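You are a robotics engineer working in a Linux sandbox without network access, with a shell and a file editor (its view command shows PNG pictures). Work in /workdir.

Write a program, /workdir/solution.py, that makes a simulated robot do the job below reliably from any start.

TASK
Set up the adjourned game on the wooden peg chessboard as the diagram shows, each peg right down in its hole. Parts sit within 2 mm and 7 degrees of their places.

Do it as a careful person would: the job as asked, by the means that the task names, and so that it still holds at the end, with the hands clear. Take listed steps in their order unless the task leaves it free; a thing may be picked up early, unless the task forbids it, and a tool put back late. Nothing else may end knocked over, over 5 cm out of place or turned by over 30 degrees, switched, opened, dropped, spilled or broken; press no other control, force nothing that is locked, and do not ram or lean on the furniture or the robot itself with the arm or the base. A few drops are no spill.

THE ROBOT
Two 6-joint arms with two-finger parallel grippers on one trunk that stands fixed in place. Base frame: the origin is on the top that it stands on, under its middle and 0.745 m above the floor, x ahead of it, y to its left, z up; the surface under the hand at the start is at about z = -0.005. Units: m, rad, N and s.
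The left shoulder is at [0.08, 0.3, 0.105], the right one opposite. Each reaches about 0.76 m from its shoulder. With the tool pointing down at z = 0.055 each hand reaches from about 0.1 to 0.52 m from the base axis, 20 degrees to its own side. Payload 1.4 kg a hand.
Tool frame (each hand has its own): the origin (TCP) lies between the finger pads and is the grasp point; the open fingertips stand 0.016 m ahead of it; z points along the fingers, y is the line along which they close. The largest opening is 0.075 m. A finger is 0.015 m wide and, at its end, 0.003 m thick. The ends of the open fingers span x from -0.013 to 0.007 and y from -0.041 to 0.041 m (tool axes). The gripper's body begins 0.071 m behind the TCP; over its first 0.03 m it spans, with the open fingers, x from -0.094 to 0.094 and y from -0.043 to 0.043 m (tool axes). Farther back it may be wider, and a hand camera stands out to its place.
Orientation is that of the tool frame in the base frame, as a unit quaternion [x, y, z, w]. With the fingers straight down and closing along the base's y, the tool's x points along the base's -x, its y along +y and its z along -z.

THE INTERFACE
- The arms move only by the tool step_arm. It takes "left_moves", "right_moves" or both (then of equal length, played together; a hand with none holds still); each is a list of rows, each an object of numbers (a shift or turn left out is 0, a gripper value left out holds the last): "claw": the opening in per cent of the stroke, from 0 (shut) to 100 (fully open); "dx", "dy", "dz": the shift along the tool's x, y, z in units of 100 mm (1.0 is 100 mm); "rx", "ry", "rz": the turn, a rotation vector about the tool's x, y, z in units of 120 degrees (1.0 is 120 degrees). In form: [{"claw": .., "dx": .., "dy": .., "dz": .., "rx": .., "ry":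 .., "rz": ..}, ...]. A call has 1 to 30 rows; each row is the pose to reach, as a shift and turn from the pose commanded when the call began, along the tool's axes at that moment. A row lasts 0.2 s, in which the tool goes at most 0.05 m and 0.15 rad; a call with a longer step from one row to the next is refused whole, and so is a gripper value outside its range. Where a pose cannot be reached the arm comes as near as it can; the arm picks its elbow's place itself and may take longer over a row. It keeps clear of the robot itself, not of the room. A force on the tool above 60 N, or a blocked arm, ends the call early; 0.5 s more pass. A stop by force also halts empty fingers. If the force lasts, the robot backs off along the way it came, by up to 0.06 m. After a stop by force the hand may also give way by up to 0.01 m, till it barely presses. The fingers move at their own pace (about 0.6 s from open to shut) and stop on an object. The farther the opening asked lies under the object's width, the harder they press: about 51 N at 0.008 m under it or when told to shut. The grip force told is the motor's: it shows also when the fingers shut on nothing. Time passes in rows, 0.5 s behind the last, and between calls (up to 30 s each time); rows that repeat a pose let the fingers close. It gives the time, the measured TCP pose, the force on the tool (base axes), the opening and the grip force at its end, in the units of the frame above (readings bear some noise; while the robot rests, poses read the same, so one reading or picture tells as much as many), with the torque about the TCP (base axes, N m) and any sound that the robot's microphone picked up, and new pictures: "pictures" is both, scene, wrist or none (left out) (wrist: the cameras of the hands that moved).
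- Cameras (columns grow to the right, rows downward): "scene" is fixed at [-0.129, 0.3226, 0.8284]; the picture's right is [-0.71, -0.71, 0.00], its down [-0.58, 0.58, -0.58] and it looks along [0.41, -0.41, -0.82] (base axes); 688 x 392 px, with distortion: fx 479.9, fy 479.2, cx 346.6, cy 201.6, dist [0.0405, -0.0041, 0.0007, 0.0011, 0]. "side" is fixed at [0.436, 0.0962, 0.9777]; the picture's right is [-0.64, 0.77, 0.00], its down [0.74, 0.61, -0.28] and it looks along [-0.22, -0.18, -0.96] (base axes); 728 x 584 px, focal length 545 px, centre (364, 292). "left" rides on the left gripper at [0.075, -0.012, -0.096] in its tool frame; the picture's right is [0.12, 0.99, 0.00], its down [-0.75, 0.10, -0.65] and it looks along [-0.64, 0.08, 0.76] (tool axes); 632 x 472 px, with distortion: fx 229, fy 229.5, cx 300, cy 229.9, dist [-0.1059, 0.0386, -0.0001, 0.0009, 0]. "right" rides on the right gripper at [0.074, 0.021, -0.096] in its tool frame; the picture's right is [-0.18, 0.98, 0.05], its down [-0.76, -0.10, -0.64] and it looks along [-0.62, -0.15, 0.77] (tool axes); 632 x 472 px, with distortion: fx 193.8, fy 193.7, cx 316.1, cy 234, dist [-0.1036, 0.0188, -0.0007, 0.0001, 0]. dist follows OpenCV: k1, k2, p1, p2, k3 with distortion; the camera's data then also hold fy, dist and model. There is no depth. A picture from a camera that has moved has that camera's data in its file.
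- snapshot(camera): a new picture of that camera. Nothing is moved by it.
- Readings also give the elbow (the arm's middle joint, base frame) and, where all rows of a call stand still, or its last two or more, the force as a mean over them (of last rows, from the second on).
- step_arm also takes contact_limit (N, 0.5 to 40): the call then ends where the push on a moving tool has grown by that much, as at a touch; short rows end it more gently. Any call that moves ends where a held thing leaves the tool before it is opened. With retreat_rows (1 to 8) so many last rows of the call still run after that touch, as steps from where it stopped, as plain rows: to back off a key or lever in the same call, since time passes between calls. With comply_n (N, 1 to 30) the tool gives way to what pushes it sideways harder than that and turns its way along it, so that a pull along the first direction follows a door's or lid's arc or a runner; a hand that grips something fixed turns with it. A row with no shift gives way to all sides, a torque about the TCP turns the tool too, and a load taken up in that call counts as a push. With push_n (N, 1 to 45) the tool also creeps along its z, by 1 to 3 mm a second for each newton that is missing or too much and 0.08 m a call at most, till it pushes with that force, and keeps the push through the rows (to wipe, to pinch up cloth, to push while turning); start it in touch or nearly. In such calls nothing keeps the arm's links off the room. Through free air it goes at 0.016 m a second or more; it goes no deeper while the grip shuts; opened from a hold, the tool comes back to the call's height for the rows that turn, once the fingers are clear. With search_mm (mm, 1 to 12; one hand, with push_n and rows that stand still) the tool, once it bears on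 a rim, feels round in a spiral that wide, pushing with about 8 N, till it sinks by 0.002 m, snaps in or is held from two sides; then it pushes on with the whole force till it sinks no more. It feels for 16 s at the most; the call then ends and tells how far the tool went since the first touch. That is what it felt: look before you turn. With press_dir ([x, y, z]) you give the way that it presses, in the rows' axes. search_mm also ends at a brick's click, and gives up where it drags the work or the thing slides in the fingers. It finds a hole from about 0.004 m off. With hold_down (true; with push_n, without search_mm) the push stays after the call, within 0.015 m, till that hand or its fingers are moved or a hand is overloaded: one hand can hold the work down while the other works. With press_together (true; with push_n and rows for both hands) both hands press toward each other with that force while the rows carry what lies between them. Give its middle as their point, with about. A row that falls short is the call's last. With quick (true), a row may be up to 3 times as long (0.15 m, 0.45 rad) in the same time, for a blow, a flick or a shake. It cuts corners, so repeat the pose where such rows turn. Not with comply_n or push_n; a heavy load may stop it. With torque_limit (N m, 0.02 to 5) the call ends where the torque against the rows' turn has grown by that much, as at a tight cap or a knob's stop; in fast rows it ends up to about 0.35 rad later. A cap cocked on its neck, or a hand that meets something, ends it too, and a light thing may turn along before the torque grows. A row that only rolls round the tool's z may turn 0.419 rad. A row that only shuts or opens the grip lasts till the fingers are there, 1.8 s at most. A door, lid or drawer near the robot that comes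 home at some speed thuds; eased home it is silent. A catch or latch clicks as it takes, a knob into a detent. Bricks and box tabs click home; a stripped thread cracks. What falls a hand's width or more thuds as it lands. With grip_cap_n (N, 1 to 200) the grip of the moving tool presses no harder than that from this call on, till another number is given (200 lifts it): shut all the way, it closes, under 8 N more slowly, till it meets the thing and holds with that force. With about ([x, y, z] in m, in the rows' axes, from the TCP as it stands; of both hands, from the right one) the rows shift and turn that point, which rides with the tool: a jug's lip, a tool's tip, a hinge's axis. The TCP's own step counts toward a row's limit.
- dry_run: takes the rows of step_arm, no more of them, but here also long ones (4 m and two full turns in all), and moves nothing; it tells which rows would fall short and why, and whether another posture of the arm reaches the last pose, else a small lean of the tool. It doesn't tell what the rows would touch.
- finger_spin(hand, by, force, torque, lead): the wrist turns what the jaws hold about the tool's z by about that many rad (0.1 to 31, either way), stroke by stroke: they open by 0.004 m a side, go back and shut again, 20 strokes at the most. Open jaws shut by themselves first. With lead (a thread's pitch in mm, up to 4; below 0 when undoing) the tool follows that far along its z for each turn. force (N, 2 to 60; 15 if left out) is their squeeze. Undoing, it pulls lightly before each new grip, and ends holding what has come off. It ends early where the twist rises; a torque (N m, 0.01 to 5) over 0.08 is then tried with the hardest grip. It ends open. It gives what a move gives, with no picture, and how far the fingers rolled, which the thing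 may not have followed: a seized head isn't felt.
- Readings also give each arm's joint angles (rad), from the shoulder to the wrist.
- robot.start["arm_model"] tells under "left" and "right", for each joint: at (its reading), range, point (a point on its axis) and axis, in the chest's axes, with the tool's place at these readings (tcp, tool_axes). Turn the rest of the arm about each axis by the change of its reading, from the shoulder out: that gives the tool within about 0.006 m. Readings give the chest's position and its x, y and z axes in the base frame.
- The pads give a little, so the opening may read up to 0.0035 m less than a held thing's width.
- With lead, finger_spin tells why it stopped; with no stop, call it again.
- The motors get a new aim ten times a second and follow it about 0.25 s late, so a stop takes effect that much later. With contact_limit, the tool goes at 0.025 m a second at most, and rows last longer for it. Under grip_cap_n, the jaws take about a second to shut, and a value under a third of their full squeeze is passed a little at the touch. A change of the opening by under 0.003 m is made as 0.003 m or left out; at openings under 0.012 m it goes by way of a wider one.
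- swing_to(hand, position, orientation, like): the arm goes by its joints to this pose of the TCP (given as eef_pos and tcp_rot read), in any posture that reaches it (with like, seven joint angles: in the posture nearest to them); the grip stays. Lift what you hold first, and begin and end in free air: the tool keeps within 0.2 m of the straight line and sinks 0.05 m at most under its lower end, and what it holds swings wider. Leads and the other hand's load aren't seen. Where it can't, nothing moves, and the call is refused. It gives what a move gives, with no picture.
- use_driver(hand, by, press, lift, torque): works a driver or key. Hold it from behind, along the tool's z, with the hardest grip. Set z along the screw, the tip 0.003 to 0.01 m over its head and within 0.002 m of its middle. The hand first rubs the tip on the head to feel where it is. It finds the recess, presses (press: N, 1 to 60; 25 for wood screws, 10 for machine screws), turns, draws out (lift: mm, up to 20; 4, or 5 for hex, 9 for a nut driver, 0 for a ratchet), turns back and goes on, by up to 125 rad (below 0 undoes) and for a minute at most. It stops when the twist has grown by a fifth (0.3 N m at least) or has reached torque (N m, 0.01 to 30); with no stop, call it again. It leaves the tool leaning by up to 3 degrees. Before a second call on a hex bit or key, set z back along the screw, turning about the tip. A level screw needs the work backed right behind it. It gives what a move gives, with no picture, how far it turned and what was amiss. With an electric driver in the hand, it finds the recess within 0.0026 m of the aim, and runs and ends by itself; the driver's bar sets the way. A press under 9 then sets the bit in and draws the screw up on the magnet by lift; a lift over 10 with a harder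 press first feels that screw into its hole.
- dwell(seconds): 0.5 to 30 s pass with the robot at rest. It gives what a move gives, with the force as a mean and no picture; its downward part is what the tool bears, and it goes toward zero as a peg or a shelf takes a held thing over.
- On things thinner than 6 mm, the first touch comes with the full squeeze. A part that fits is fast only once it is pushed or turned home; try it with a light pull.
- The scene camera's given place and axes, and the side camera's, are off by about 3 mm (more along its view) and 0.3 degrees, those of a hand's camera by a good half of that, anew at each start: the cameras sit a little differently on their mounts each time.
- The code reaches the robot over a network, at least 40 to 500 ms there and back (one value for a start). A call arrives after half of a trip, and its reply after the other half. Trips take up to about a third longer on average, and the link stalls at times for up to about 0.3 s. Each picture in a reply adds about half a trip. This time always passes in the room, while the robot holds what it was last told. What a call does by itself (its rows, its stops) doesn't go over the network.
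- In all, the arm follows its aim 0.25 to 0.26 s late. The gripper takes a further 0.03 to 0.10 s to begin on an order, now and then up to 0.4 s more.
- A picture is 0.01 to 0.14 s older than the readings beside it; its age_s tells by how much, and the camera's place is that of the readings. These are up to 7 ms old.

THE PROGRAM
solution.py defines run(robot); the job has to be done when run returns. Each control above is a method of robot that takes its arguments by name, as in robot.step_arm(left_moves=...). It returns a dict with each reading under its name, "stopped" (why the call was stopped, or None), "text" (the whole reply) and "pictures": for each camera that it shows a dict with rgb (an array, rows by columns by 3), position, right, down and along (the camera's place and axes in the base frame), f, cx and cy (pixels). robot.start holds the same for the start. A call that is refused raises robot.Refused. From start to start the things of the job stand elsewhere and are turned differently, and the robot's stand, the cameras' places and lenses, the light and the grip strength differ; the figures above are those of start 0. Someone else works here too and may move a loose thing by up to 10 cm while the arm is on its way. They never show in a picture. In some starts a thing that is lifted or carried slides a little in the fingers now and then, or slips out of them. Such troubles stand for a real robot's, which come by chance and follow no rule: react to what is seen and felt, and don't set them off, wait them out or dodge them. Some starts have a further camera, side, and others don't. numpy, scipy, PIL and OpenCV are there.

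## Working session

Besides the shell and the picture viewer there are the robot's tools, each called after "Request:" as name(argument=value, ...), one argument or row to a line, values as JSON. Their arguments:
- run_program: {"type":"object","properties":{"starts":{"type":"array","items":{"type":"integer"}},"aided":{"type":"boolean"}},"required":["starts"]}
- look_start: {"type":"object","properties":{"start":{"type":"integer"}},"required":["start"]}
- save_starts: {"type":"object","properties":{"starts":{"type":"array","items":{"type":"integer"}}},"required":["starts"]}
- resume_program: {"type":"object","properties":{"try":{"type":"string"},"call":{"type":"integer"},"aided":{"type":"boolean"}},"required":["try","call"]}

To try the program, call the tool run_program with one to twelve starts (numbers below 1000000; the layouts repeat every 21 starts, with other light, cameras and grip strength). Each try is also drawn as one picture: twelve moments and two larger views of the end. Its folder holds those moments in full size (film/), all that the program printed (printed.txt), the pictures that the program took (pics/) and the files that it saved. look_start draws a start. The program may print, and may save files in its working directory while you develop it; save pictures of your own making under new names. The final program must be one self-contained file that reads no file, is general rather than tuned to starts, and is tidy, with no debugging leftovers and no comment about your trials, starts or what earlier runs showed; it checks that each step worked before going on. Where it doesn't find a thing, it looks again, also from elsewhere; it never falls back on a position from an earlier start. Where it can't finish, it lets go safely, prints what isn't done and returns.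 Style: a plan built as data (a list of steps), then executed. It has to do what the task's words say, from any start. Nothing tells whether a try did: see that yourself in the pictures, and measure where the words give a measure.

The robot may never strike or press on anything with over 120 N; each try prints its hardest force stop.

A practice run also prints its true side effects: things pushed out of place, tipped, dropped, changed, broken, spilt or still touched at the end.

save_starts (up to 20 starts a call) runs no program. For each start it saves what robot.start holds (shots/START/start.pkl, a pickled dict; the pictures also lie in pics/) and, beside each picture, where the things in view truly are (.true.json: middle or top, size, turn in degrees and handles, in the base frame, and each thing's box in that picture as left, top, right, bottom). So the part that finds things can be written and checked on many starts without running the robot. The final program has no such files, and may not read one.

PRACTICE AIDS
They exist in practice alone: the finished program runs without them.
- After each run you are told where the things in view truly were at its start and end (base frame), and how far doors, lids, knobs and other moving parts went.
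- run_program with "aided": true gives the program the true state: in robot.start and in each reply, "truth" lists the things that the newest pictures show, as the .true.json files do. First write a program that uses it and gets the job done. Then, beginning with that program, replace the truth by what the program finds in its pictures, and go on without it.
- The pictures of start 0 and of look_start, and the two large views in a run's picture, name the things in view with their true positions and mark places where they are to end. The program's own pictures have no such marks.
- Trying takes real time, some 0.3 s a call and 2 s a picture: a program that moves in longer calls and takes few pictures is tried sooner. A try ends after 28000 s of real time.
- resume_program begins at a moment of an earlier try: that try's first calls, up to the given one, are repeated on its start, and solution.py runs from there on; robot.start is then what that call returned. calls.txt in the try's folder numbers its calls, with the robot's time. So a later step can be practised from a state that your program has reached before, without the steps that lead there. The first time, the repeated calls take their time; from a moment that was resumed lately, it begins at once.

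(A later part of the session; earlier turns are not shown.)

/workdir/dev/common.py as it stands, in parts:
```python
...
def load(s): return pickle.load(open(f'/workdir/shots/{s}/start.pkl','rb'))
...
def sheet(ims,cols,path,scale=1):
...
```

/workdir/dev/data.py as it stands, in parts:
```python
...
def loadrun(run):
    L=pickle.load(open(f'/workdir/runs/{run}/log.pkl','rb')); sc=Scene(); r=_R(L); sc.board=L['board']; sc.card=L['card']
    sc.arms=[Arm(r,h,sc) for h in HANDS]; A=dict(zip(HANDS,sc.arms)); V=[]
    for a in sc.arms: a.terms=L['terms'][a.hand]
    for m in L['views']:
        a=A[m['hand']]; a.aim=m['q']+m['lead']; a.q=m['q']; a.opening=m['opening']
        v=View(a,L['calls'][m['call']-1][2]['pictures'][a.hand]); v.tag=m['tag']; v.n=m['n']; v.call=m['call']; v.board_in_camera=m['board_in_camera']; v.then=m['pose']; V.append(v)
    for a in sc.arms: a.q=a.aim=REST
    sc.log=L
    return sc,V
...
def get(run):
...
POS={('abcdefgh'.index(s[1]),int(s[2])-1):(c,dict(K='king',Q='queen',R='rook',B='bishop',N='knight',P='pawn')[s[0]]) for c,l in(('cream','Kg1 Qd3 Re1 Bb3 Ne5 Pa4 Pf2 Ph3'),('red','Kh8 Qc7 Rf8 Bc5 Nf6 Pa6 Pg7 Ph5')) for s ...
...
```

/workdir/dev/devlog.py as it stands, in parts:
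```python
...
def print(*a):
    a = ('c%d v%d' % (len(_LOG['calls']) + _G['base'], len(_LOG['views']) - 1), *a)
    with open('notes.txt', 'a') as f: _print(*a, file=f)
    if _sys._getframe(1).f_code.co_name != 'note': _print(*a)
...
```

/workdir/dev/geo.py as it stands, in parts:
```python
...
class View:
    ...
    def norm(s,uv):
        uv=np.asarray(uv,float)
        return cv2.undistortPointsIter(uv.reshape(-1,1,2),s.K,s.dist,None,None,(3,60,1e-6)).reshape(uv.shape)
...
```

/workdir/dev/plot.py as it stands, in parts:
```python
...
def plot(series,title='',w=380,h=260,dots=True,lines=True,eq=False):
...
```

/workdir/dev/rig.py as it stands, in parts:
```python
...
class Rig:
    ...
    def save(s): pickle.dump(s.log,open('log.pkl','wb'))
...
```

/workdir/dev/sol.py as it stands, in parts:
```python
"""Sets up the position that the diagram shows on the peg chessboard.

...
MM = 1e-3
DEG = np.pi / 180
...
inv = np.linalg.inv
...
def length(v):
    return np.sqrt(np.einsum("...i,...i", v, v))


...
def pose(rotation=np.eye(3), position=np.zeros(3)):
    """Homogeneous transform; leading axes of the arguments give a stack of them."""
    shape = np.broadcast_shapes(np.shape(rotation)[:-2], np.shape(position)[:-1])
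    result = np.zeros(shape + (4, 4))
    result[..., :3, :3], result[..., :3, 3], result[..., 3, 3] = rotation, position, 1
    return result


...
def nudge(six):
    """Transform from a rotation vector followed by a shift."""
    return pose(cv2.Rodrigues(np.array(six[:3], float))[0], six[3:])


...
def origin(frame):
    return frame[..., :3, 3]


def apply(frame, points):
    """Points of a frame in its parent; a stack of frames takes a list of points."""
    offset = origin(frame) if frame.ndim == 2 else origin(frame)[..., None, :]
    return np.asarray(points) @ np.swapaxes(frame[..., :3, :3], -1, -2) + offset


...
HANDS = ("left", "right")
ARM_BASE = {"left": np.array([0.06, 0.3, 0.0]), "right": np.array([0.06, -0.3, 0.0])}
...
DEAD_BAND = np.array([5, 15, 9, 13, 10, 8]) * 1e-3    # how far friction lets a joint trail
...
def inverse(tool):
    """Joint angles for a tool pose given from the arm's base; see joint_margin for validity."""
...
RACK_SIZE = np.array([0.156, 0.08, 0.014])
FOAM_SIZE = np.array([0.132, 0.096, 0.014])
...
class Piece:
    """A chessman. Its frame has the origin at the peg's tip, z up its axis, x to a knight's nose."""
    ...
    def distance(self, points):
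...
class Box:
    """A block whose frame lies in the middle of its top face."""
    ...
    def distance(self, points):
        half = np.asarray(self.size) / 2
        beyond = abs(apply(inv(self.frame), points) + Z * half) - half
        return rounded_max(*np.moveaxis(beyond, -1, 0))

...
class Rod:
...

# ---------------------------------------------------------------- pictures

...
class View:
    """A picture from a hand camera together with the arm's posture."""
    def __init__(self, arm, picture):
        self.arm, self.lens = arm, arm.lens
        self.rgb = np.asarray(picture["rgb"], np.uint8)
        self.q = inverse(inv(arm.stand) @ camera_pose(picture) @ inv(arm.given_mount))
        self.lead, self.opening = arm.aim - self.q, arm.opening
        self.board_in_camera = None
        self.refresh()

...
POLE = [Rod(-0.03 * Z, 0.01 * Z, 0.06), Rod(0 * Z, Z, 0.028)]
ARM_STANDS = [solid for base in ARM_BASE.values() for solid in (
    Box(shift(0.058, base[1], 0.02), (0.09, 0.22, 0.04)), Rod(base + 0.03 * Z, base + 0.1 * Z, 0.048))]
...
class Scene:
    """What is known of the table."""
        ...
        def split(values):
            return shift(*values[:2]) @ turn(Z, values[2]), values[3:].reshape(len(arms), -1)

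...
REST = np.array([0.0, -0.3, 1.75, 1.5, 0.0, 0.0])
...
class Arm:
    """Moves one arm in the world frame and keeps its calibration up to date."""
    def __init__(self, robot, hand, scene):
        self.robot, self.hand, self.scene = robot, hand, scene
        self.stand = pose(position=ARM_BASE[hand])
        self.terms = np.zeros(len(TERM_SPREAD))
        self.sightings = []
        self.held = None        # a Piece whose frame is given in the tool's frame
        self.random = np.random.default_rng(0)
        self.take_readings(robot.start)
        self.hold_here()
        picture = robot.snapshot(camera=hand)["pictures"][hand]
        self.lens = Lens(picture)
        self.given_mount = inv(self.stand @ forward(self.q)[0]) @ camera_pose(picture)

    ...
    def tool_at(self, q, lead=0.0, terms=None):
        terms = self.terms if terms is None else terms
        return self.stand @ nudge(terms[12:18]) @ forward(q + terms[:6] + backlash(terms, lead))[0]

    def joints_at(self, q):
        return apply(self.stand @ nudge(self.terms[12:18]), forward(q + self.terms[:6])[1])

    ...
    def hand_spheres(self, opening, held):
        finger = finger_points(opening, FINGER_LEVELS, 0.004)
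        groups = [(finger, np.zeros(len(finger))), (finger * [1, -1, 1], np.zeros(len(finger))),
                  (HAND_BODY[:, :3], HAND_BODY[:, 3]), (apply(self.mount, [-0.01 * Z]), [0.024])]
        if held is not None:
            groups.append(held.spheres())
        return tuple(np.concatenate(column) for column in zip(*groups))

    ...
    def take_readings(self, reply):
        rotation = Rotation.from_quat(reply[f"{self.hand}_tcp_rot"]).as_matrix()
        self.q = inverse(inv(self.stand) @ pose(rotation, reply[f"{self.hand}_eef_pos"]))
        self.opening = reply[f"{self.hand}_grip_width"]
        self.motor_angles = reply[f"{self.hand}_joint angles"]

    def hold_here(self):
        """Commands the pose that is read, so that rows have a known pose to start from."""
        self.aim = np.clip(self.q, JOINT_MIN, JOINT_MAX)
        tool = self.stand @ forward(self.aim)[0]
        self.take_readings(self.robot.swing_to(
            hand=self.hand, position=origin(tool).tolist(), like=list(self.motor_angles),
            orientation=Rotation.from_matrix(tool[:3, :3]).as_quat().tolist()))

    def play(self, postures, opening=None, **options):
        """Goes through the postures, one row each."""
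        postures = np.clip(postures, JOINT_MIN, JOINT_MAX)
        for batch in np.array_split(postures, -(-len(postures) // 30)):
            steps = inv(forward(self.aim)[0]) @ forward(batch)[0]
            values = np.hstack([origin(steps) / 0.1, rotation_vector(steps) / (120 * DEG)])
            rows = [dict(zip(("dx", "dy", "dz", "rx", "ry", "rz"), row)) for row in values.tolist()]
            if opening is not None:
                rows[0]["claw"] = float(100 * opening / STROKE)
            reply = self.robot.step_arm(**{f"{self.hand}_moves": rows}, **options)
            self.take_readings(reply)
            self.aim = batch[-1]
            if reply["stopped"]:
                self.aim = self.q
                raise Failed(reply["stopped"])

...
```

```bash
cd /workdir && cat > dev/lite.py <<'E'
import pickle,sys,cv2,numpy as np
for run in sys.argv[1:]:
    f=f'/workdir/runs/{run}/log.pkl'; L=pickle.load(open(f,'rb'))
    for i,(n,k,r) in enumerate(L['calls']):
        if n=='snapshot':
            p=r['pictures'][k['camera']]
            if i<10: print((cv2.imread(f'/workdir/runs/{run}/pics/{i+1:03d}_{k["camera"]}.png')[...,::-1]==p['rgb']).all(),end=' ')
            p['rgb']=None
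    pickle.dump(L,open(f,'wb')); del L
E
python dev/lite.py 016_start11 016_start0 016_start14; ls -la runs/016*/log.pkl
cat > dev/rn.py <<'E'
"loads a logged run (016 on) as View objects of the current code"
import pickle,numpy as np,cv2,time,sys
from common import sheet,crop
from sol import *
import sol as S
from data import text,show,POS,align
np.set_printoptions(precision=1,suppress=True,linewidth=200)
class Run:
    def __init__(s,run):
        s.dir=f'/workdir/runs/{run}'; L=s.L=pickle.load(open(s.dir+'/log.pkl','rb')); s.base=L.get('base',0)
        sc=s.sc=Scene(); sc.board=L['board']; sc.card=L['card']; sc.anchored=True
        sc.trays=[Box(b[0],FOAM_SIZE if b[1][0]<.14 else RACK_SIZE) for b in L['trays']]
        it=iter(range(1,9))
        class R:
            start=L['start']
            def __getattr__(_,n): return lambda **k: s.reply(next(it)+s.base)
        r=R(); sc.arms=[Arm(r,h,sc) for h in HANDS]; s.A=dict(zip(HANDS,sc.arms))
        for a in sc.arms: a.terms=L['terms'][a.hand]; a.q=a.aim=REST
    def call(s,c): return s.L['calls'][c-1-s.base]
    def reply(s,c):
        n,k,r=s.call(c)[:3]
        if n=='snapshot':
            h=k['camera']; r=dict(r,pictures={h:dict(r['pictures'][h],rgb=cv2.imread(f'{s.dir}/pics/{c:03d}_{h}.png')[...,::-1].copy())})
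        return r
    def view(s,n,state=True):
        m=s.L['views'][n]; a=s.A[m['hand']]; a.aim=m['q']+m['lead']; a.q=m['q']; a.opening=m['opening']; a.terms=m['terms']
        a.held=m['held'] and Piece(*m['held'])
        v=View(a,s.reply(m['call']+s.base)['pictures'][a.hand]); v.tag=m['tag']; v.n=n; v.call=m['call']+s.base; v.board_in_camera=m['board_in_camera']; v.m=m
        v.pose,v.tool=m['pose'],m['tool']
        if state: s.sc.pieces=[Piece(*p) for p in m['pieces']]; s.sc.board=m['board']
        v.truth=s.call(v.call)[2].get('truth'); return v
    def q(s,c,h):
        r=s.call(c)[2]; a=s.A[h]
        return inverse(inv(a.stand)@pose(Rotation.from_quat(r[h+'_tcp_rot']).as_matrix(),r[h+'_eef_pos']))
    def aims(s):
        "commanded pose (base frame) of each hand after each call"
        A={h:None for h in HANDS}; out={}
        for i,(n,k,r,*_) in enumerate(s.L['calls']):
            if isinstance(r,str): continue
            if n=='swing_to': A[k['hand']]=pose(Rotation.from_quat(k['orientation']).as_matrix(),k['position'])
            for h in HANDS:
                if n=='step_arm' and h+'_moves' in k:
                    w=k[h+'_moves'][-1]; A[h]=A[h]@nudge([w.get(x,0)*120*DEG for x in('rx','ry','rz')]+[w.get(x,0)*.1 for x in('dx','dy','dz')])
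                    if r['stopped']: A[h]=pose(Rotation.from_quat(r[h+'_tcp_rot']).as_matrix(),r[h+'_eef_pos'])
            out[i+1+s.base]=dict(A)
        return out
    def trace(s,c0,c1):
        AA=s.aims()
        for c in range(c0,c1+1):
            n,k,r=s.call(c)[:3]
            if n=='snapshot': print(c,'snap',k['camera']); continue
            h=k.get('hand') or [h for h in HANDS if h+'_moves' in k][0]; a=s.A[h]; q=s.q(c,h); aim=inverse(inv(a.stand)@AA[c][h])
            print(c,n[:5],h[0],len(k.get(h+'_moves',[])),'p',np.round(origin(a.tool_at(q))/MM).astype(int),'q',np.round(q*100).astype(int),'lag',np.round((aim-q)*1e3).astype(int),'F',np.round(r[h+'_force']).astype(int),'w%.0f'%(r[h+'_grip_width']/MM),(r['stopped'] or '')[:40])
E
cd dev && python - <<'E'
from rn import *
R=Run('016_start0'); R.trace(262,275); R.trace(288,292); R.trace(305,312)
E
grep -n -A6 "MOVE red rook" ../runs/016_start0/notes.txt | head -40 | cut -c1-150
```

```text
True True -rw-r--r-- 1 agent agent 793121282 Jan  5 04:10 runs/016_start0/log.pkl
-rw-r--r-- 1 agent agent 551009188 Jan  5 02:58 runs/016_start11/log.pkl
-rw-r--r-- 1 agent agent 942712345 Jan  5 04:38 runs/016_start14/log.pkl
262 step_ r 2 p [ 179 -303   51] q [  4 -64 254 111  15  89] lag [-13 -31  22  16 -16  21] F [ 1 -1  0] w28 
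263 step_ r 2 p [ 172 -303   43] q [  4 -64 257 110  15  89] lag [-12 -32  23  23 -21  22] F [-1  0  0] w28 
264 step_ r 2 p [ 174 -303   54] q [  4 -64 253 114  15  89] lag [-11 -39  -1  42 -19  20] F [ 0  0 -1] w28 
265 step_ r 2 p [ 180 -303   51] q [  4 -63 254 110  15  89] lag [-11 -38  23  21 -19  20] F [ 0  0 -1] w28 
266 step_ r 2 p [ 173 -304   44] q [  3 -63 256 110  15  90] lag [ -5 -36  28  28 -21  12] F [0 1 0] w28 
267 step_ r 2 p [ 175 -303   56] q [  4 -64 252 114  15  89] lag [  3 -39   5  35 -19   9] F [ 0  0 -1] w28 
268 step_ r 2 p [ 181 -303   52] q [  4 -64 254 110  15  89] lag [ -9 -37  26  20 -20  16] F [0 0 1] w28 
269 step_ r 2 p [ 174 -303   45] q [  4 -63 256 110  15  89] lag [-11 -36  31  27 -21  18] F [0 1 2] w28 
270 step_ r 2 p [ 176 -304   57] q [  3 -63 252 114  15  89] lag [ -7 -40   9  36 -19  19] F [ 0  0 -1] w28 
271 step_ r 2 p [ 181 -303   52] q [  4 -63 253 110  15  89] lag [  1 -38  30  17 -19  17] F [0 0 0] w28 
272 step_ r 2 p [ 172 -304   43] q [  4 -64 257 110  15  89] lag [ -7 -32  23  23 -19  13] F [0 1 0] w28 
273 step_ r 1 p [ 178 -303   42] q [  4 -64 258 107  15  89] lag [-10 -30  27  16 -18  12] F [ 0  0 -1] w28 
274 step_ r 2 p [ 179 -303   42] q [  4 -64 258 106  15  88] lag [-11 -31  27  17 -18  15] F [0 0 1] w0 
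275 step_ r 6 p [ 184 -304  104] q [  2 -60 232 130  16  90] lag [ 10 -18  -1  34 -11   2] F [ 0  0 -1] w0 
288 step_ r 11 p [ 282 -310  112] q [ 32 -20 214 121 -24 136] lag [ 12 -33  37   2 -26   5] F [2 1 1] w75 
289 snap right
290 step_ r 27 p [ 181 -346  110] q [-58 -51 226 134  -4 -86] lag [-37 -18  22  -7 -27  29] F [1 0 1] w28 
291 swing r 0 p [ 181 -345  110] q [-59 -51 226 134  -3 -86] lag [ 1  1  0  0 -4 -1] F [0 0 0] w28 
292 step_ r 1 p [ 181 -346  110] q [-59 -51 226 134  -3 -86] lag [ 2  1  0  0 -4 -2] F [1 1 1] w28 
305 step_ r 24 p [ 173 -349  108] q [-60 -53 228 135  -6 -84] lag [-21  -8  10 -10  -6   7] F [-1 -1  0] w27 
306 step_ r 5 p [ 171 -352   56] q [-62 -55 249 113  -7 -84] lag [ -7   2   8 -12 -13   9] F [0 1 1] w27 
307 snap right
308 step_ r 2 p [ 171 -354   45] q [-63 -51 252 109  -8 -83] lag [-11   7   5 -11  -5  15] F [0 0 1] w27 
309 step_ r 1 p [ 171 -354   40] q [-63 -51 254 106  -7 -82] lag [ -8   4   5 -11   8  11] F [0 1 1] w27 
310 step_ r 3 p [ 174 -355   23] q [-62 -49 259  97  -7 -83] lag [-11  10  11  -5   7   3] F [ 0 -1  0] w27 
311 step_ r 1 p [ 177 -356   17] q [-62 -48 261  93  -7 -83] lag [-15  10  18   2   7  14] F [0 0 1] w27 
312 step_ r 2 p [ 169 -352   28] q [-62 -51 259 101  -7 -83] lag [-14   1 -18   6  -4  22] F [-1 -1 -1] w27 
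50:c249 v50 MOVE red rook f8 right cost 0.4 h37 slant-10 pad [-1.  7.] open 28   at [ 169.3 -303.6   22.4]
51-c253 v51   pick red rook score 0.60>0.53 d [-0.1  1.1 -0.1] err[-2.3  2.  -0.7] tilt 0/0
52-c274 v51   grip [ 6.8  7.  -1.9] 0.0
53-c274 v51 Looking again: the fingers missed the red rook
54-c289 v57   check cream queen score 0.53>0.55 d [-1.3 -0.6  0.9] err[-1.4  1.1  0.7] tilt 92/93
55-c289 v57   check red knight score 0.49>0.37 d [-1.8 -1.   1.7] err[-2.2 -1.1 -0.6] tilt 4/0
56-c289 v57   check red rook score 0.60>0.07 d [-6.5 -6.   5. ] err[-9.2 27.8 18.4] tilt 16/94
--
58:c289 v57 MOVE red rook f8 right cost 4.2 h40 slant-100 pad [-1. 10.] open 28 swing  at [ 169.4 -336.4    9.8]
59-c291 v57 Looking again: the right arm did not get where it was sent
60-c304 v63   check cream queen score 0.55>0.55 d [-0.9  1.2 -1.8] err[-2.2  2.2 -1.1] tilt 94/93
61-c304 v63   check red king score 0.57>0.60 d [ 0.4  0.5 -1.7] err[-3.   0.1 -1.1] tilt 93/94
62:c304 v63 MOVE red rook f8 right cost 4.2 h40 slant-100 pad [-1. 10.] open 28 swing  at [ 168.6 -336.4    8.8]
63-c307 v64   pick red rook score 0.55>0.67 d [ 0.8 -1.9 -0.1] err[-2.6 -0.8 -0.2] tilt 94/94
64-c326 v64 Looking again: the right hand is held off its way
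65-c341 v70   check red pawn score 0.51>0.57 d [ 0.4 -0.9  1.3] err[-2.9  0.6  0.9] tilt 101/99
66:c341 v70 MOVE red rook f8 right cost 4.2 h40 slant-100 pad [-1. 10.] open 28 swing  at [ 167.9 -336.9    9.2]
67-c344 v71   pick red rook score 0.55>0.63 d [ 0.8 -0.3 -0.2] err[-2.3  0.2  0. ] tilt 95/94
68-c352 v71   grip [ 0.9 -0.2  0.8] 14.4
69-c356 v72   held score 0.54 dtip [-1.4  0.8  0.7] w 14.4 err[ 0.9  1.  -1.1] tilt 88/87
70-c368 v74   held score 0.56 dtip [ 33.8  -0.6 -28.5] w 14.0 err[ 0.5  1.3 -1.3] tilt 69/70
71-c368 v74 Looking again: the red rook cannot be put down as it is held
72-c383 v80   check cream queen score 0.55>0.54 d [ 0.6 -1.3 -0.5] err[-1.7  0.9 -1.6] tilt 92/93
--
277:c1654 v484 MOVE red rook f8 right cost 8.9 h40 slant-70 pad [ 2. 11.] open 28 swing  at [ 115.9 -265.9    8.1]
278-c1657 v484 Looking again: the right arm did not get where it was sent
279-c1672 v490   check red pawn score 0.50>0.56 d [ 0.2 -1.  -1.6] err[-1.  -1.1 -1.3] tilt 100/99
280-c1672 v490 found cbi:0.20/0.16 rkn:0.24/1.00 cki:0.23/0.14
281-c1708 v507   check red pawn score 0.56>0.51 d [-1.   0.5  1.6] err[-2.1 -0.6  0.3] tilt 101/99
282-c1708 v507   check cream rook score 0.49>0.40 d [ 1.1  0.4 -1.4] err[ 0.3  1.1 -1.2] tilt 1/0
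283-c1708 v507   check cream pawn score 0.25>0.43 d [-1.1  0.3 -3.7] err[-0.5  0.5 -2.1] tilt 1/0
--
289:c1744 v524 MOVE red rook f8 right cost 9.1 h40 slant-70 pad [ 2. 11.] open 28 swing  at [ 115.8 -265.3    8.4]
290-c1746 v524 Looking again: the right arm did not get where it was sent
291-c1761 v530   check red rook score 0.64>0.53 d [ 0.9 -0.5  1.3] err[-2.3  1.9  0.7] tilt 94/94
292-c1761 v530   check red bishop score 0.63>0.61 d [-0.4 -0.3  1.5] err[-2.1  0.2  1.1] tilt 98/97
293-c1761 v530 found cki:0.18/0.73
294-c1797 v547   check red bishop score 0.61>0.61 d [ 0.8  1.  -0.9] err[-1.3  1.2  0.3] tilt 97/97
295-c1797 v547   check red pawn score 0.56>0.51 d [ 1.1  0.8 -0.8] err[-1.5 -0.   0.7] tilt 100/99
--[ WARN:0@0.994] global loadsave.cpp:275 findDecoder imread_('/workdir/runs/016_start11/pics/008_left.png'): can't open/read file: check file path/integrity
Traceback (most recent call last):
  File "/workdir/dev/lite.py", line 7, in <module>
    if i<10: print((cv2.imread(f'/workdir/runs/{run}/pics/{i+1:03d}_{k["camera"]}.png')[...,::-1]==p['rgb']).all(),end=' ')
                    ~~~~~~~~~~~~~~~~~~~~~~~~~~~~~~~~~~~~~~~~~~~~~~~~~~~~~~~~~~~~~~~~~~~^^^^^^^^^^
TypeError: 'NoneType' object is not subscriptable
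```

```bash
cd /workdir && ls runs/016_start11/pics/*.png | sed -n '5,14p' | xargs -n1 basename | tr '\n' ' '; ls runs/016_start11/pics/*.png | tail -2; grep -n snapshot runs/016_start11/calls.txt | head -8 | cut -d: -f2 | tr '\n' ';'; head -12 runs/016_start11/calls.txt; cat runs/016_start11/pics/004_right.json | head -c 600
```

```text
002_left.png 004_right.png 009_left.png 013_right.png 017_left.png 019_left.png 022_left.png 024_left.png 027_left.png 029_left.png runs/016_start11/pics/996_left.png
runs/016_start11/pics/999_left.png
2 1.1 s snapshot;4 2.3 s snapshot;8 10.8 s snapshot;11 16.4 s snapshot;14 24.4 s snapshot;16 27.6 s snapshot;18 30.9 s snapshot;20 34.6 s snapshot;1 0.8 s swing_to
2 1.1 s snapshot
3 2.1 s swing_to
4 2.3 s snapshot
5 4.8 s step_arm
6 7.1 s step_arm
7 10.6 s step_arm
8 10.8 s snapshot
9 14.4 s step_arm
10 16.2 s step_arm
11 16.4 s snapshot
12 19.1 s step_arm
{"position": [0.3275, -0.2792, 0.2165], "right": [0.2022, 0.9794, 0.0043], "down": [0.7071, -0.149, 0.6912], "along": [0.6775, -0.1368, -0.7227], "f": 223.1, "cx": 315.0, "cy": 242.5, "fy": 222.4, "dist": [-0.0861, 0.0358, 0.002, -0.0007, 0], "model": "radial", "age_s": 0.108}
```

```bash
cd /workdir && cat > dev/lite.py <<'E'
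import pickle,sys
for run in sys.argv[1:]:
    f=f'/workdir/runs/{run}/log.pkl'; L=pickle.load(open(f,'rb'))
    for i,(n,k,r) in enumerate(L['calls']):
        if n=='snapshot': r['pictures'][k['camera']]['rgb']=None
    pickle.dump(L,open(f,'wb')); del L
E
python dev/lite.py 016_start11 016_start0 016_start14; ls -la runs/016*/log.pkl
cd dev && python - <<'E'
s=open('rn.py').read()
s=s.replace("        it=iter(range(1,9))","""        import glob,os
        F=sorted((f for f in glob.glob(s.dir+'/pics/*.png') if not os.path.basename(f).startswith('000_')),key=lambda f:int(os.path.basename(f).split('_')[0]))
        C=[i+1+s.base for i,c in enumerate(L['calls']) if c[0]=='snapshot']; s.pic=dict(zip(C,F[-len(C):]))
        it=iter(range(1,9))""").replace("f'{s.dir}/pics/{c:03d}_{h}.png'","s.pic[c]")
open('rn.py','w').write(s)
E
cat > lag.py <<'E'
from rn import *
D=[]
for run in sys.argv[1:]:
    R=Run(run); AA=R.aims()
    for c in AA:
        n,k,r=R.call(c)[:3]
        if n!='step_arm' or r['stopped']: continue
        h=[h for h in HANDS if h+'_moves' in k][0]; a=R.A[h]; q=R.q(c,h); aim=inverse(inv(a.stand)@AA[c][h])
        D.append([int(run.split('start')[1]),c,h=='right',*q,*(aim-q),*r[h+'_force'],*r[h+'_elbow'],*r[h+'_eef_pos'],*(origin(AA[c][h])-r[h+'_eef_pos'])])
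np.save('lag.npy',np.array(D,float))
E
python lag.py 016_start11 016_start0 016_start14; cat plot.py
```

```text
-rw-r--r-- 1 agent agent 16299808 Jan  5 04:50 runs/016_start0/log.pkl
-rw-r--r-- 1 agent agent 13140768 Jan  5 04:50 runs/016_start11/log.pkl
-rw-r--r-- 1 agent agent 19117730 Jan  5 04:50 runs/016_start14/log.pkl
import numpy as np, cv2
COL=[(220,0,0),(0,140,0),(0,0,230),(200,120,0),(150,0,170),(0,160,170),(0,0,0),(120,120,120)]
def plot(series,title='',w=380,h=260,dots=True,lines=True,eq=False):
    im=np.full((h,w,3),255,np.uint8); X=np.concatenate([s[0] for s in series]); Y=np.concatenate([s[1] for s in series])
    x0,x1,y0,y1=X.min(),X.max()+1e-9,Y.min(),Y.max()+1e-9
    f=lambda x,y:(int(40+(x-x0)/(x1-x0)*(w-50)),int(h-20-(y-y0)/(y1-y0)*(h-40)))
    if y0<0<y1: cv2.line(im,f(x0,0),f(x1,0),(200,200,200))
    for k,(x,y) in enumerate(series):
        P=[f(a,b) for a,b in zip(x,y)]
        if lines: cv2.polylines(im,[np.array(P)],False,COL[k%8],1,cv2.LINE_AA)
        if dots:
            for p in P: cv2.circle(im,p,1,COL[k%8],-1)
    for t,p in((title,(60,12)),(f'{y1:.3g}',(0,24)),(f'{y0:.3g}',(0,h-20)),(f'{x0:.3g}',(35,h-4)),(f'{x1:.3g}',(w-40,h-4))): cv2.putText(im,t,p,0,.4,(0,0,0),1,cv2.LINE_AA)
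    return im
```

```bash
cd /workdir/dev && python - <<'E'
import numpy as np,cv2
from plot import plot
from common import sheet
D=np.load('lag.npy'); q=D[:,3:9]; lag=D[:,9:15]; F=D[:,15:18]; el=D[:,18:21]
DB=np.array([5,15,9,13,10,8])*1e-3
bad=(abs(lag)>1.5*DB+.014).any(1); print(len(D),bad.sum())
ims=[]
for h in (0,1):
    m=D[:,2]==h
    for (x,y,t) in ((q[:,0],q[:,1],'swivel/shoulder'),(q[:,2],q[:,1],'elbow/shoulder'),(el[:,1],el[:,0],'elbow y / x')):
        hard=np.linalg.norm(F,axis=1)>6
        ims.append(plot([(x[m&bad&~hard],y[m&bad&~hard]),(x[m&~bad],y[m&~bad]),(x[m&bad&hard],y[m&bad&hard])][::1],'LR'[h]+' '+t,lines=False,w=440,h=330))
sheet(ims,3,'../v/a.png')
E
```

```text
5360 628
```

View /workdir/v/a.png

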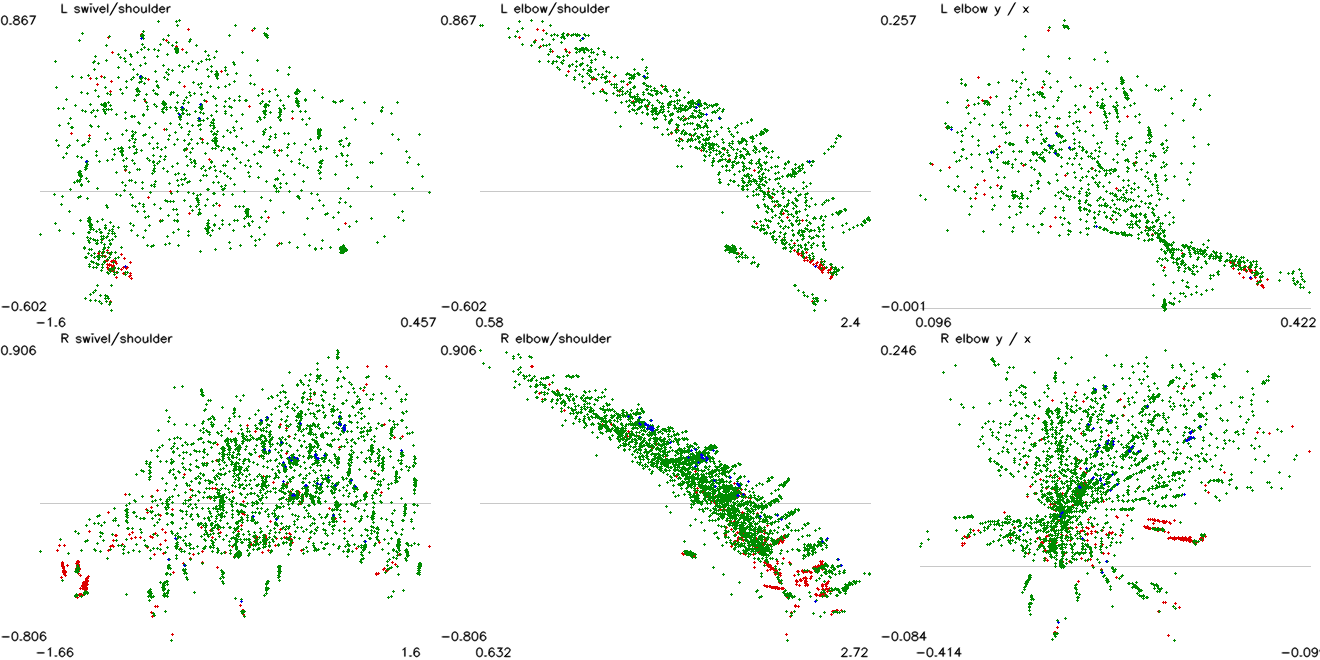

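```bash
cd /workdir/dev && cat > a.py <<'E'
from rn import *
from plot import plot
D=np.load('lag.npy'); R=Run('016_start0')
q=D[:,3:9]; lag=D[:,9:15]; F=D[:,15:18]
ex=(abs(lag)-1.3*DEAD_BAND).max(1)*1e3; soft=length(F)<6
out=[]
for h in (0,1):
    m=(D[:,2]==h)&soft; a=R.A[HANDS[h]]; a.terms=a.terms*0; aim=(q+lag)[m]
    c,r=a.hand_spheres(.03,None); P=apply(a.tool_at(aim),c); J=a.joints_at(aim)
    d={'upper':(Rod(J[:,0,None],J[:,1,None],.038).distance(P)-r).min(1),'plate':(ARM_STANDS[2*h].distance(P)-r).min(1),'base':(ARM_STANDS[2*h+1].distance(P)-r).min(1),'pole':(POLE[1].distance(P)-r).min(1),
       'wristR':length(J[:,3,:2]-ARM_BASE[HANDS[h]][:2]),'pitch':aim[:,3]/1e3,'side':aim[:,4]/1e3,'roll':aim[:,5]/1e3}
    out.append((d,np.minimum(ex[m],80)))
sheet([plot([(d[k]*1e3,e) for d,e in out],k,lines=False,w=340,h=260) for k in out[0][0]],4,'../v/a.png')
E
python a.py
```

```text
(no output)
```

View /workdir/v/a.png

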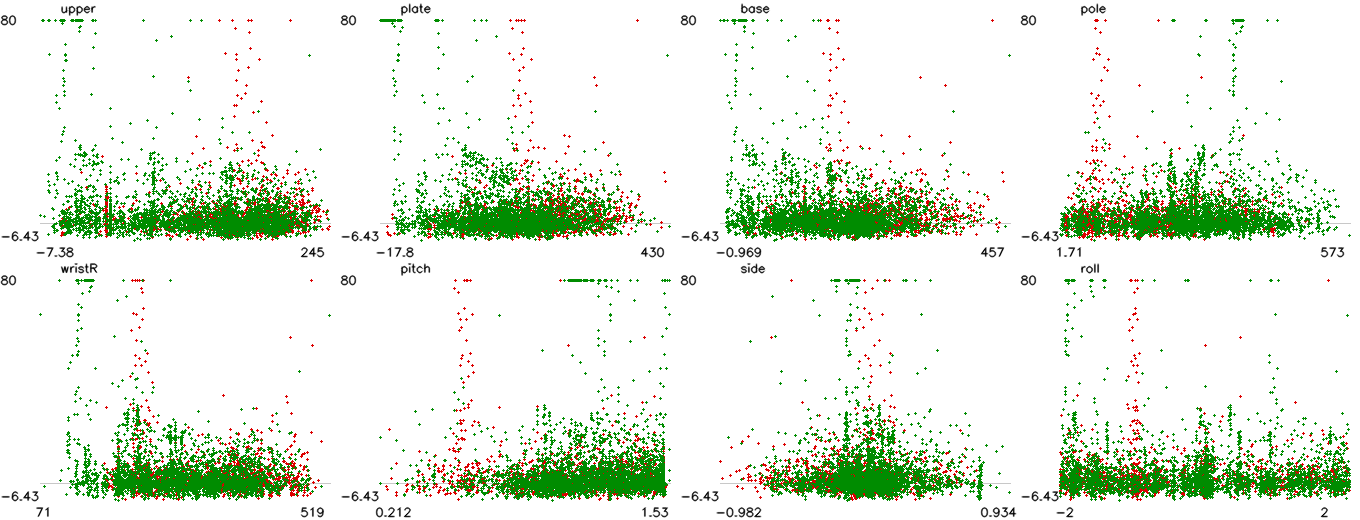

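```bash
cd /workdir/dev && cat > a.py <<'E'
from rn import *
D=np.load('lag.npy'); R=Run('016_start0')
q=D[:,3:9]; lag=D[:,9:15]; F=D[:,15:18]
ex=(abs(lag)-1.3*DEAD_BAND).max(1)*1e3
seen=[]
for i in np.flatnonzero((ex>24)):
    if any(D[j,0]==D[i,0] and D[j,2]==D[i,2] and abs(q[j]-q[i]).max()<.25 for j in seen): continue
    seen.append(i); n=sum((abs(q-q[i]).max(1)<.25)&(ex>24)&(D[:,0]==D[i,0]))
    a=R.A[HANDS[int(D[i,2])]]; a.terms=a.terms*0; h=int(D[i,2]); aim=q[i]+lag[i]
    c,r=a.hand_spheres(.03,None); P=apply(a.tool_at(aim),c); J=a.joints_at(aim)
    d=[(s.distance(P)-r).min() for s in (Rod(J[0],J[1],.038),*ARM_STANDS[2*h:2*h+2],POLE[1])]
    I=lambda v:' '.join('%d'%round(x) for x in v)
    print(I(D[i,:2]),'LR'[h],'n',n,'|p',I(D[i,21:24]*1e3),'|dp',I(D[i,24:27]*1e3),'|q',I(q[i]*100),'|lag',I(lag[i]*1e3),'|F',I(F[i]),'|up,pl,ba,po',I(np.array(d)*1e3))
E
python a.py
```

```text
11 105 L n 2 |p 331 50 44 |dp -1 0 -18 |q -75 44 160 96 1 -2 |lag -4 29 33 -48 6 6 |F 0 0 6 |up,pl,ba,po 159 173 202 222
11 140 R n 1 |p 274 -77 47 |dp 0 -1 -14 |q 81 11 201 79 14 60 |lag 4 20 35 -51 -10 9 |F 0 -1 9 |up,pl,ba,po 131 139 143 204
11 171 R n 1 |p 302 -130 44 |dp 1 -4 -13 |q 66 12 201 89 14 97 |lag -6 17 35 -46 -10 12 |F 0 1 8 |up,pl,ba,po 152 175 165 229
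11 246 R n 1 |p 400 -105 52 |dp 1 3 -17 |q 51 47 151 96 2 2 |lag 4 30 24 -45 3 -5 |F 0 -2 8 |up,pl,ba,po 173 211 226 283
11 515 R n 3 |p 218 -12 170 |dp 7 -12 -8 |q 115 -42 221 53 7 106 |lag -13 -3 17 22 -42 6 |F -2 1 2 |up,pl,ba,po 165 195 173 88
11 643 L n 16 |p 222 15 175 |dp 1 12 -11 |q -121 -37 214 60 9 -99 |lag 9 0 14 41 14 -6 |F 0 -2 1 |up,pl,ba,po 169 208 179 83
11 786 R n 1 |p 335 111 118 |dp -17 15 -8 |q 124 81 90 139 -56 181 |lag 48 53 -56 41 -19 10 |F 0 -1 0 |up,pl,ba,po 183 315 368 184
11 865 L n 1 |p 170 -99 115 |dp -3 -7 3 |q -133 57 111 128 13 21 |lag -15 15 -36 5 14 11 |F 0 -1 0 |up,pl,ba,po 141 255 269 54
11 904 L n 1 |p 213 19 242 |dp -7 -5 5 |q -124 -31 180 93 12 -95 |lag -37 1 -13 -1 25 9 |F 0 0 0 |up,pl,ba,po 186 274 222 66
11 1013 R n 1 |p 247 -335 15 |dp -2 2 -9 |q -53 -21 249 89 12 -151 |lag 0 17 29 -41 4 2 |F 0 -2 9 |up,pl,ba,po 80 69 86 351
11 1170 R n 1 |p 298 -127 45 |dp 0 -1 -15 |q 56 10 202 103 -14 -180 |lag 6 21 39 -55 -12 -8 |F 0 0 12 |up,pl,ba,po 171 174 184 237
11 1377 R n 1 |p 197 -338 14 |dp 0 0 -12 |q -45 -37 256 93 -8 -105 |lag -7 22 38 -60 5 0 |F 0 -1 12 |up,pl,ba,po 44 64 50 279
11 1384 R n 1 |p 203 -340 78 |dp 0 16 -28 |q 2 -58 242 125 0 162 |lag -35 35 78 -86 120 48 |F 0 32 26 |up,pl,ba,po 34 83 44 258
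11 1388 R n 1 |p 243 -300 197 |dp -2 0 5 |q -3 -31 178 147 4 5 |lag 31 10 -28 31 -44 -48 |F -1 1 -1 |up,pl,ba,po 54 212 135 261
11 1409 L n 1 |p 297 -55 106 |dp -10 1 -5 |q -93 76 84 147 0 48 |lag -20 -13 46 -12 9 12 |F -2 3 -1 |up,pl,ba,po 129 275 298 155
11 1432 R n 1 |p 425 181 140 |dp 1 32 3 |q 108 81 91 82 -35 192 |lag 15 61 -78 -69 28 37 |F 1 2 1 |up,pl,ba,po 227 427 457 276
11 1516 L n 1 |p 434 268 96 |dp -13 1 0 |q -27 37 154 126 15 -177 |lag -5 -36 46 3 -6 10 |F 1 1 0 |up,pl,ba,po 195 268 254 364
11 1522 L n 1 |p 169 145 112 |dp -11 5 0 |q -103 -3 194 136 14 22 |lag -33 -18 25 18 4 31 |F 1 -1 0 |up,pl,ba,po 47 94 100 130
11 1524 L n 1 |p 386 2 120 |dp -9 -1 -4 |q -48 81 87 144 -63 48 |lag -8 -26 69 -25 -9 11 |F -3 1 0 |up,pl,ba,po 122 313 316 280
11 1613 R n 1 |p 156 24 18 |dp 0 0 -17 |q 136 31 188 100 9 188 |lag -5 35 27 -51 9 12 |F 0 -2 6 |up,pl,ba,po 200 171 223 41
11 1879 R n 2 |p 239 -97 81 |dp 0 1 -16 |q 98 10 189 126 -46 -160 |lag 1 20 42 -55 2 -2 |F -1 0 12 |up,pl,ba,po 165 150 183 108
0 36 R n 1 |p 426 -21 126 |dp 2 1 -1 |q 63 65 95 146 30 188 |lag -6 25 -39 26 12 12 |F 0 0 1 |up,pl,ba,po 180 338 354 308
0 256 R n 3 |p 169 -306 59 |dp 0 -1 -14 |q 4 -65 251 118 15 89 |lag -3 -6 59 -64 -7 -7 |F 0 0 1 |up,pl,ba,po 7 50 13 253
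0 288 R n 1 |p 283 -312 108 |dp -8 -4 -1 |q 32 -20 214 121 -24 136 |lag 12 -33 37 2 -26 5 |F 2 1 1 |up,pl,ba,po 112 163 124 275
0 290 R n 1 |p 180 -347 108 |dp -8 -6 -4 |q -58 -51 226 134 -4 -86 |lag -37 -18 22 -7 -27 29 |F 1 0 1 |up,pl,ba,po 41 84 51 269
0 361 L n 20 |p 212 -15 190 |dp -1 22 -23 |q -120 -36 212 51 -5 -97 |lag 8 -1 24 86 24 3 |F -1 -3 3 |up,pl,ba,po 176 204 185 76
0 490 L n 1 |p 339 -52 109 |dp 2 1 -4 |q -87 71 92 129 -7 1 |lag 4 32 -39 29 3 -8 |F -1 1 -2 |up,pl,ba,po 125 269 289 222
0 547 L n 1 |p 286 18 52 |dp -3 -2 -18 |q -86 39 163 96 -8 -4 |lag -5 27 38 -52 -10 1 |F 0 1 10 |up,pl,ba,po 153 162 193 187
0 653 L n 1 |p 146 -240 148 |dp -15 -13 -14 |q -122 70 99 101 -41 173 |lag -11 101 -92 22 -94 -26 |F -2 3 -1 |up,pl,ba,po 211 379 429 195
0 957 R n 1 |p 291 -34 69 |dp -3 -1 -14 |q 80 -7 222 33 9 -14 |lag 1 20 33 -41 11 8 |F -2 -5 11 |up,pl,ba,po 148 113 157 163
0 980 R n 4 |p 212 -6 165 |dp -1 -15 -12 |q 122 -38 220 52 -3 93 |lag -14 -5 13 58 1 10 |F 0 1 1 |up,pl,ba,po 151 180 160 76
0 1203 R n 1 |p 344 -131 45 |dp -3 3 -18 |q 47 27 182 101 -12 -126 |lag 5 30 35 -47 11 -11 |F 0 -2 12 |up,pl,ba,po 204 214 234 246
0 1241 R n 25 |p 290 -39 62 |dp 3 -2 -16 |q 84 47 148 118 2 4 |lag -5 14 45 -58 -9 -5 |F 0 2 11 |up,pl,ba,po 137 180 201 189
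0 1536 L n 1 |p 272 -105 126 |dp 1 -2 -2 |q -85 72 98 138 -45 124 |lag -5 29 -44 28 8 6 |F -1 2 -2 |up,pl,ba,po 186 328 363 208
0 1656 R n 2 |p 147 -295 106 |dp -15 10 0 |q -46 -35 229 147 22 -17 |lag -60 -55 56 39 11 -97 |F 0 0 0 |up,pl,ba,po 0 69 5 224
0 1832 R n 2 |p 144 -326 95 |dp -11 41 10 |q -30 -35 228 142 10 37 |lag -222 -47 59 85 134 -638 |F 1 0 1 |up,pl,ba,po 1 69 6 225
0 1973 L n 1 |p 423 12 135 |dp 2 -6 -2 |q -64 61 99 143 -31 -197 |lag -2 29 -38 14 -12 -16 |F 0 0 0 |up,pl,ba,po 183 335 351 302
0 2048 R n 1 |p 122 -119 15 |dp 1 0 -11 |q 106 -22 246 91 -5 -156 |lag 4 24 28 -52 -11 -9 |F 0 -2 13 |up,pl,ba,po 85 45 93 30
0 2429 L n 1 |p 342 37 110 |dp 2 -2 -1 |q -72 45 132 120 -9 -6 |lag -2 30 -41 26 7 6 |F -1 2 -1 |up,pl,ba,po 135 237 235 238
0 2518 R n 1 |p 209 -343 110 |dp -12 -5 -5 |q -54 -41 221 140 -2 -150 |lag -19 -7 18 21 -45 -26 |F 3 5 0 |up,pl,ba,po 64 103 75 335
0 2527 R n 1 |p 198 -349 14 |dp -3 1 -12 |q -58 -33 255 102 -5 -155 |lag 10 12 43 -54 -14 -5 |F -1 -1 12 |up,pl,ba,po 44 44 51 334
14 107 R n 5 |p 306 -99 41 |dp -2 0 -14 |q 67 26 185 94 -13 -68 |lag 2 18 35 -46 8 4 |F 0 1 10 |up,pl,ba,po 181 163 202 170
14 215 R n 12 |p 272 -235 39 |dp -1 -1 -12 |q 32 -9 225 87 9 44 |lag 6 24 31 -43 -7 10 |F -1 -1 11 |up,pl,ba,po 52 109 62 284
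14 260 R n 1 |p 306 -274 44 |dp -1 0 -13 |q 37 13 207 121 -64 -185 |lag -7 21 29 -45 14 -6 |F -2 2 10 |up,pl,ba,po 144 168 157 292
14 356 R n 94 |p 100 -406 75 |dp -3 -3 -26 |q -130 -47 237 140 -20 -156 |lag -10 62 76 -107 -17 -9 |F 0 0 1 |up,pl,ba,po 27 14 37 358
14 376 R n 1 |p 176 -429 109 |dp 5 -5 -2 |q -76 -26 211 129 -26 -76 |lag 19 -21 21 -50 -23 -15 |F -2 0 -1 |up,pl,ba,po 92 95 105 342
14 378 R n 1 |p 219 -304 144 |dp 3 0 -6 |q -31 -14 195 151 20 -28 |lag 20 -14 25 -42 -20 -28 |F 0 0 -1 |up,pl,ba,po 64 143 98 267
14 380 R n 1 |p 126 -428 120 |dp -22 -8 -9 |q -108 -5 199 153 12 51 |lag -118 -9 41 -29 -13 120 |F 1 0 1 |up,pl,ba,po 38 79 74 362
14 427 R n 39 |p 105 -414 118 |dp 109 -45 -7 |q -143 -37 217 152 -8 -125 |lag 620 406 -316 -144 -110 393 |F 0 -2 0 |up,pl,ba,po 134 127 154 409
14 477 R n 2 |p 205 -400 133 |dp 3 1 -6 |q -30 -28 205 151 -57 -163 |lag 52 -2 34 -16 -44 -68 |F 0 -1 -2 |up,pl,ba,po 91 126 105 348
14 509 L n 1 |p 245 -205 132 |dp -2 -7 4 |q -123 78 76 104 5 0 |lag -7 30 -66 23 -3 9 |F 0 3 -1 |up,pl,ba,po 173 317 355 159
14 651 R n 1 |p 350 -196 47 |dp -1 -1 -15 |q 44 26 184 109 7 131 |lag 2 23 34 -47 -9 -4 |F 0 0 10 |up,pl,ba,po 194 216 217 290
14 724 R n 1 |p 286 -130 44 |dp -1 0 -12 |q 68 11 201 98 -30 -118 |lag -2 13 33 -45 7 -5 |F 0 0 10 |up,pl,ba,po 175 163 188 161
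14 920 R n 4 |p 294 -180 79 |dp -1 2 -13 |q 39 22 179 135 -13 -132 |lag 5 15 36 -44 8 -6 |F 0 -1 10 |up,pl,ba,po 160 173 189 236
14 1005 L n 1 |p 161 -6 16 |dp -3 0 -14 |q -135 15 211 78 -6 -182 |lag -4 25 29 -50 -7 1 |F 1 0 10 |up,pl,ba,po 186 146 199 36
14 1261 R n 121 |p 115 -418 38 |dp -2 4 -23 |q -134 -37 247 125 -10 -183 |lag 9 13 88 -109 -11 12 |F 0 1 0 |up,pl,ba,po 21 -5 31 353
14 1277 R n 68 |p 116 -423 100 |dp 0 8 7 |q -135 -35 222 152 -9 -184 |lag -1 -121 30 -2 8 21 |F 0 0 -1 |up,pl,ba,po 41 72 52 350
14 1278 R n 1 |p 190 -491 133 |dp 3 8 12 |q -103 -19 194 140 -18 -185 |lag 57 -102 34 -21 -33 -41 |F -1 2 -1 |up,pl,ba,po 124 146 147 430
14 1382 R n 1 |p 231 -304 100 |dp 8 2 1 |q -5 -26 214 125 -11 -56 |lag 119 -42 19 -36 -137 -129 |F -1 -1 -1 |up,pl,ba,po 83 138 96 228
14 1540 R n 1 |p 163 -440 113 |dp 0 6 -9 |q -108 -28 211 126 26 41 |lag 14 -2 39 -21 4 -5 |F 1 -1 0 |up,pl,ba,po 24 87 56 335
14 1544 R n 1 |p 243 -222 120 |dp 7 9 -7 |q 51 6 184 147 2 60 |lag 6 17 -1 -42 20 6 |F 0 0 1 |up,pl,ba,po 69 149 133 252
14 1673 R n 1 |p 184 -467 140 |dp 9 -2 -7 |q -63 -30 204 133 -12 129 |lag 16 20 12 -41 3 -6 |F -1 1 -1 |up,pl,ba,po 122 132 138 406
14 1939 R n 6 |p 242 -218 65 |dp 2 4 -9 |q 44 -22 225 97 -4 -6 |lag -6 25 17 -41 23 8 |F 1 0 0 |up,pl,ba,po 39 110 51 220
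14 1974 R n 1 |p 448 -26 116 |dp 0 8 -9 |q 40 30 180 50 39 -193 |lag 11 26 15 -46 20 -15 |F 0 -1 0 |up,pl,ba,po 238 315 316 359
14 1995 R n 1 |p 181 -449 132 |dp 1 6 -9 |q -97 -24 200 127 9 -2 |lag 17 1 36 -19 4 -6 |F 1 -1 -1 |up,pl,ba,po 47 112 87 338
14 2003 R n 1 |p 177 -533 155 |dp 4 0 -12 |q -70 -30 209 109 -39 138 |lag 7 14 33 -42 6 7 |F 1 1 1 |up,pl,ba,po 150 169 162 431
14 2047 R n 12 |p 247 -264 87 |dp 3 5 -10 |q 22 -22 216 112 5 34 |lag 7 23 22 -42 20 5 |F 0 0 0 |up,pl,ba,po 35 138 56 284
14 2075 R n 1 |p 224 -354 132 |dp 4 1 -11 |q 4 1 193 151 -34 11 |lag 4 19 23 -44 5 11 |F 0 0 0 |up,pl,ba,po 31 138 107 304
14 2087 R n 1 |p 462 -290 120 |dp 3 4 -11 |q -23 3 208 42 38 -148 |lag 6 32 19 -45 20 -24 |F 0 -1 0 |up,pl,ba,po 216 298 257 427
14 2106 R n 1 |p 316 -377 118 |dp 10 2 -10 |q -19 25 160 146 2 78 |lag 11 25 3 -41 5 -14 |F -1 0 -1 |up,pl,ba,po 112 218 187 431
14 2110 R n 1 |p 201 -396 119 |dp 4 2 -9 |q 3 -13 217 146 -40 106 |lag 6 10 21 -46 7 11 |F 1 1 1 |up,pl,ba,po 81 112 97 319
14 2144 R n 1 |p 152 -453 147 |dp 4 6 -9 |q -146 -25 202 142 63 73 |lag 19 2 39 -22 10 -4 |F 0 -1 -1 |up,pl,ba,po 31 114 66 343
14 2161 R n 14 |p 246 -258 87 |dp 3 5 -9 |q 15 -22 216 134 -16 -181 |lag 6 22 20 -44 20 18 |F -1 0 0 |up,pl,ba,po 96 134 109 275
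14 2357 R n 4 |p 289 -175 53 |dp -1 3 -14 |q 46 6 204 110 -20 -151 |lag 1 33 25 -43 18 9 |F -1 0 10 |up,pl,ba,po 158 162 170 222
14 2363 R n 6 |p 141 -329 120 |dp -9 10 -14 |q -61 -64 227 151 34 87 |lag -85 -32 78 19 70 136 |F 0 1 1 |up,pl,ba,po 6 72 11 288
14 2636 R n 2 |p 172 -501 127 |dp -2 0 -22 |q -70 -18 204 137 -75 -184 |lag 17 75 43 -22 -30 -31 |F 0 0 1 |up,pl,ba,po 123 118 137 438
14 2749 R n 1 |p 218 -467 114 |dp -1 -1 3 |q -88 -17 201 126 -16 -136 |lag 19 -60 38 -37 -34 -34 |F -1 1 -1 |up,pl,ba,po 132 137 146 434
14 2751 R n 1 |p 306 -357 121 |dp 0 2 -6 |q -63 -15 209 102 50 -56 |lag 25 -55 58 -69 -39 -34 |F 0 0 0 |up,pl,ba,po 123 189 148 335
14 2849 R n 1 |p 267 -331 91 |dp 5 7 4 |q 11 -24 219 120 -57 -146 |lag 80 -8 3 6 -63 -76 |F 0 0 0 |up,pl,ba,po 108 163 118 279
14 2973 R n 1 |p 200 -454 106 |dp 4 3 -1 |q -125 -16 213 120 32 -85 |lag 20 -63 47 -54 2 -10 |F 0 1 0 |up,pl,ba,po 108 116 120 408
14 2975 R n 1 |p 216 -432 109 |dp 0 5 -2 |q -77 -4 194 132 -5 -50 |lag 44 -46 40 -28 -37 -34 |F -1 1 -1 |up,pl,ba,po 94 119 126 354
14 3074 R n 1 |p 162 -432 106 |dp 7 5 3 |q -72 -20 210 138 -42 -105 |lag 43 -60 19 -20 2 -30 |F 0 0 0 |up,pl,ba,po 86 90 98 350
```

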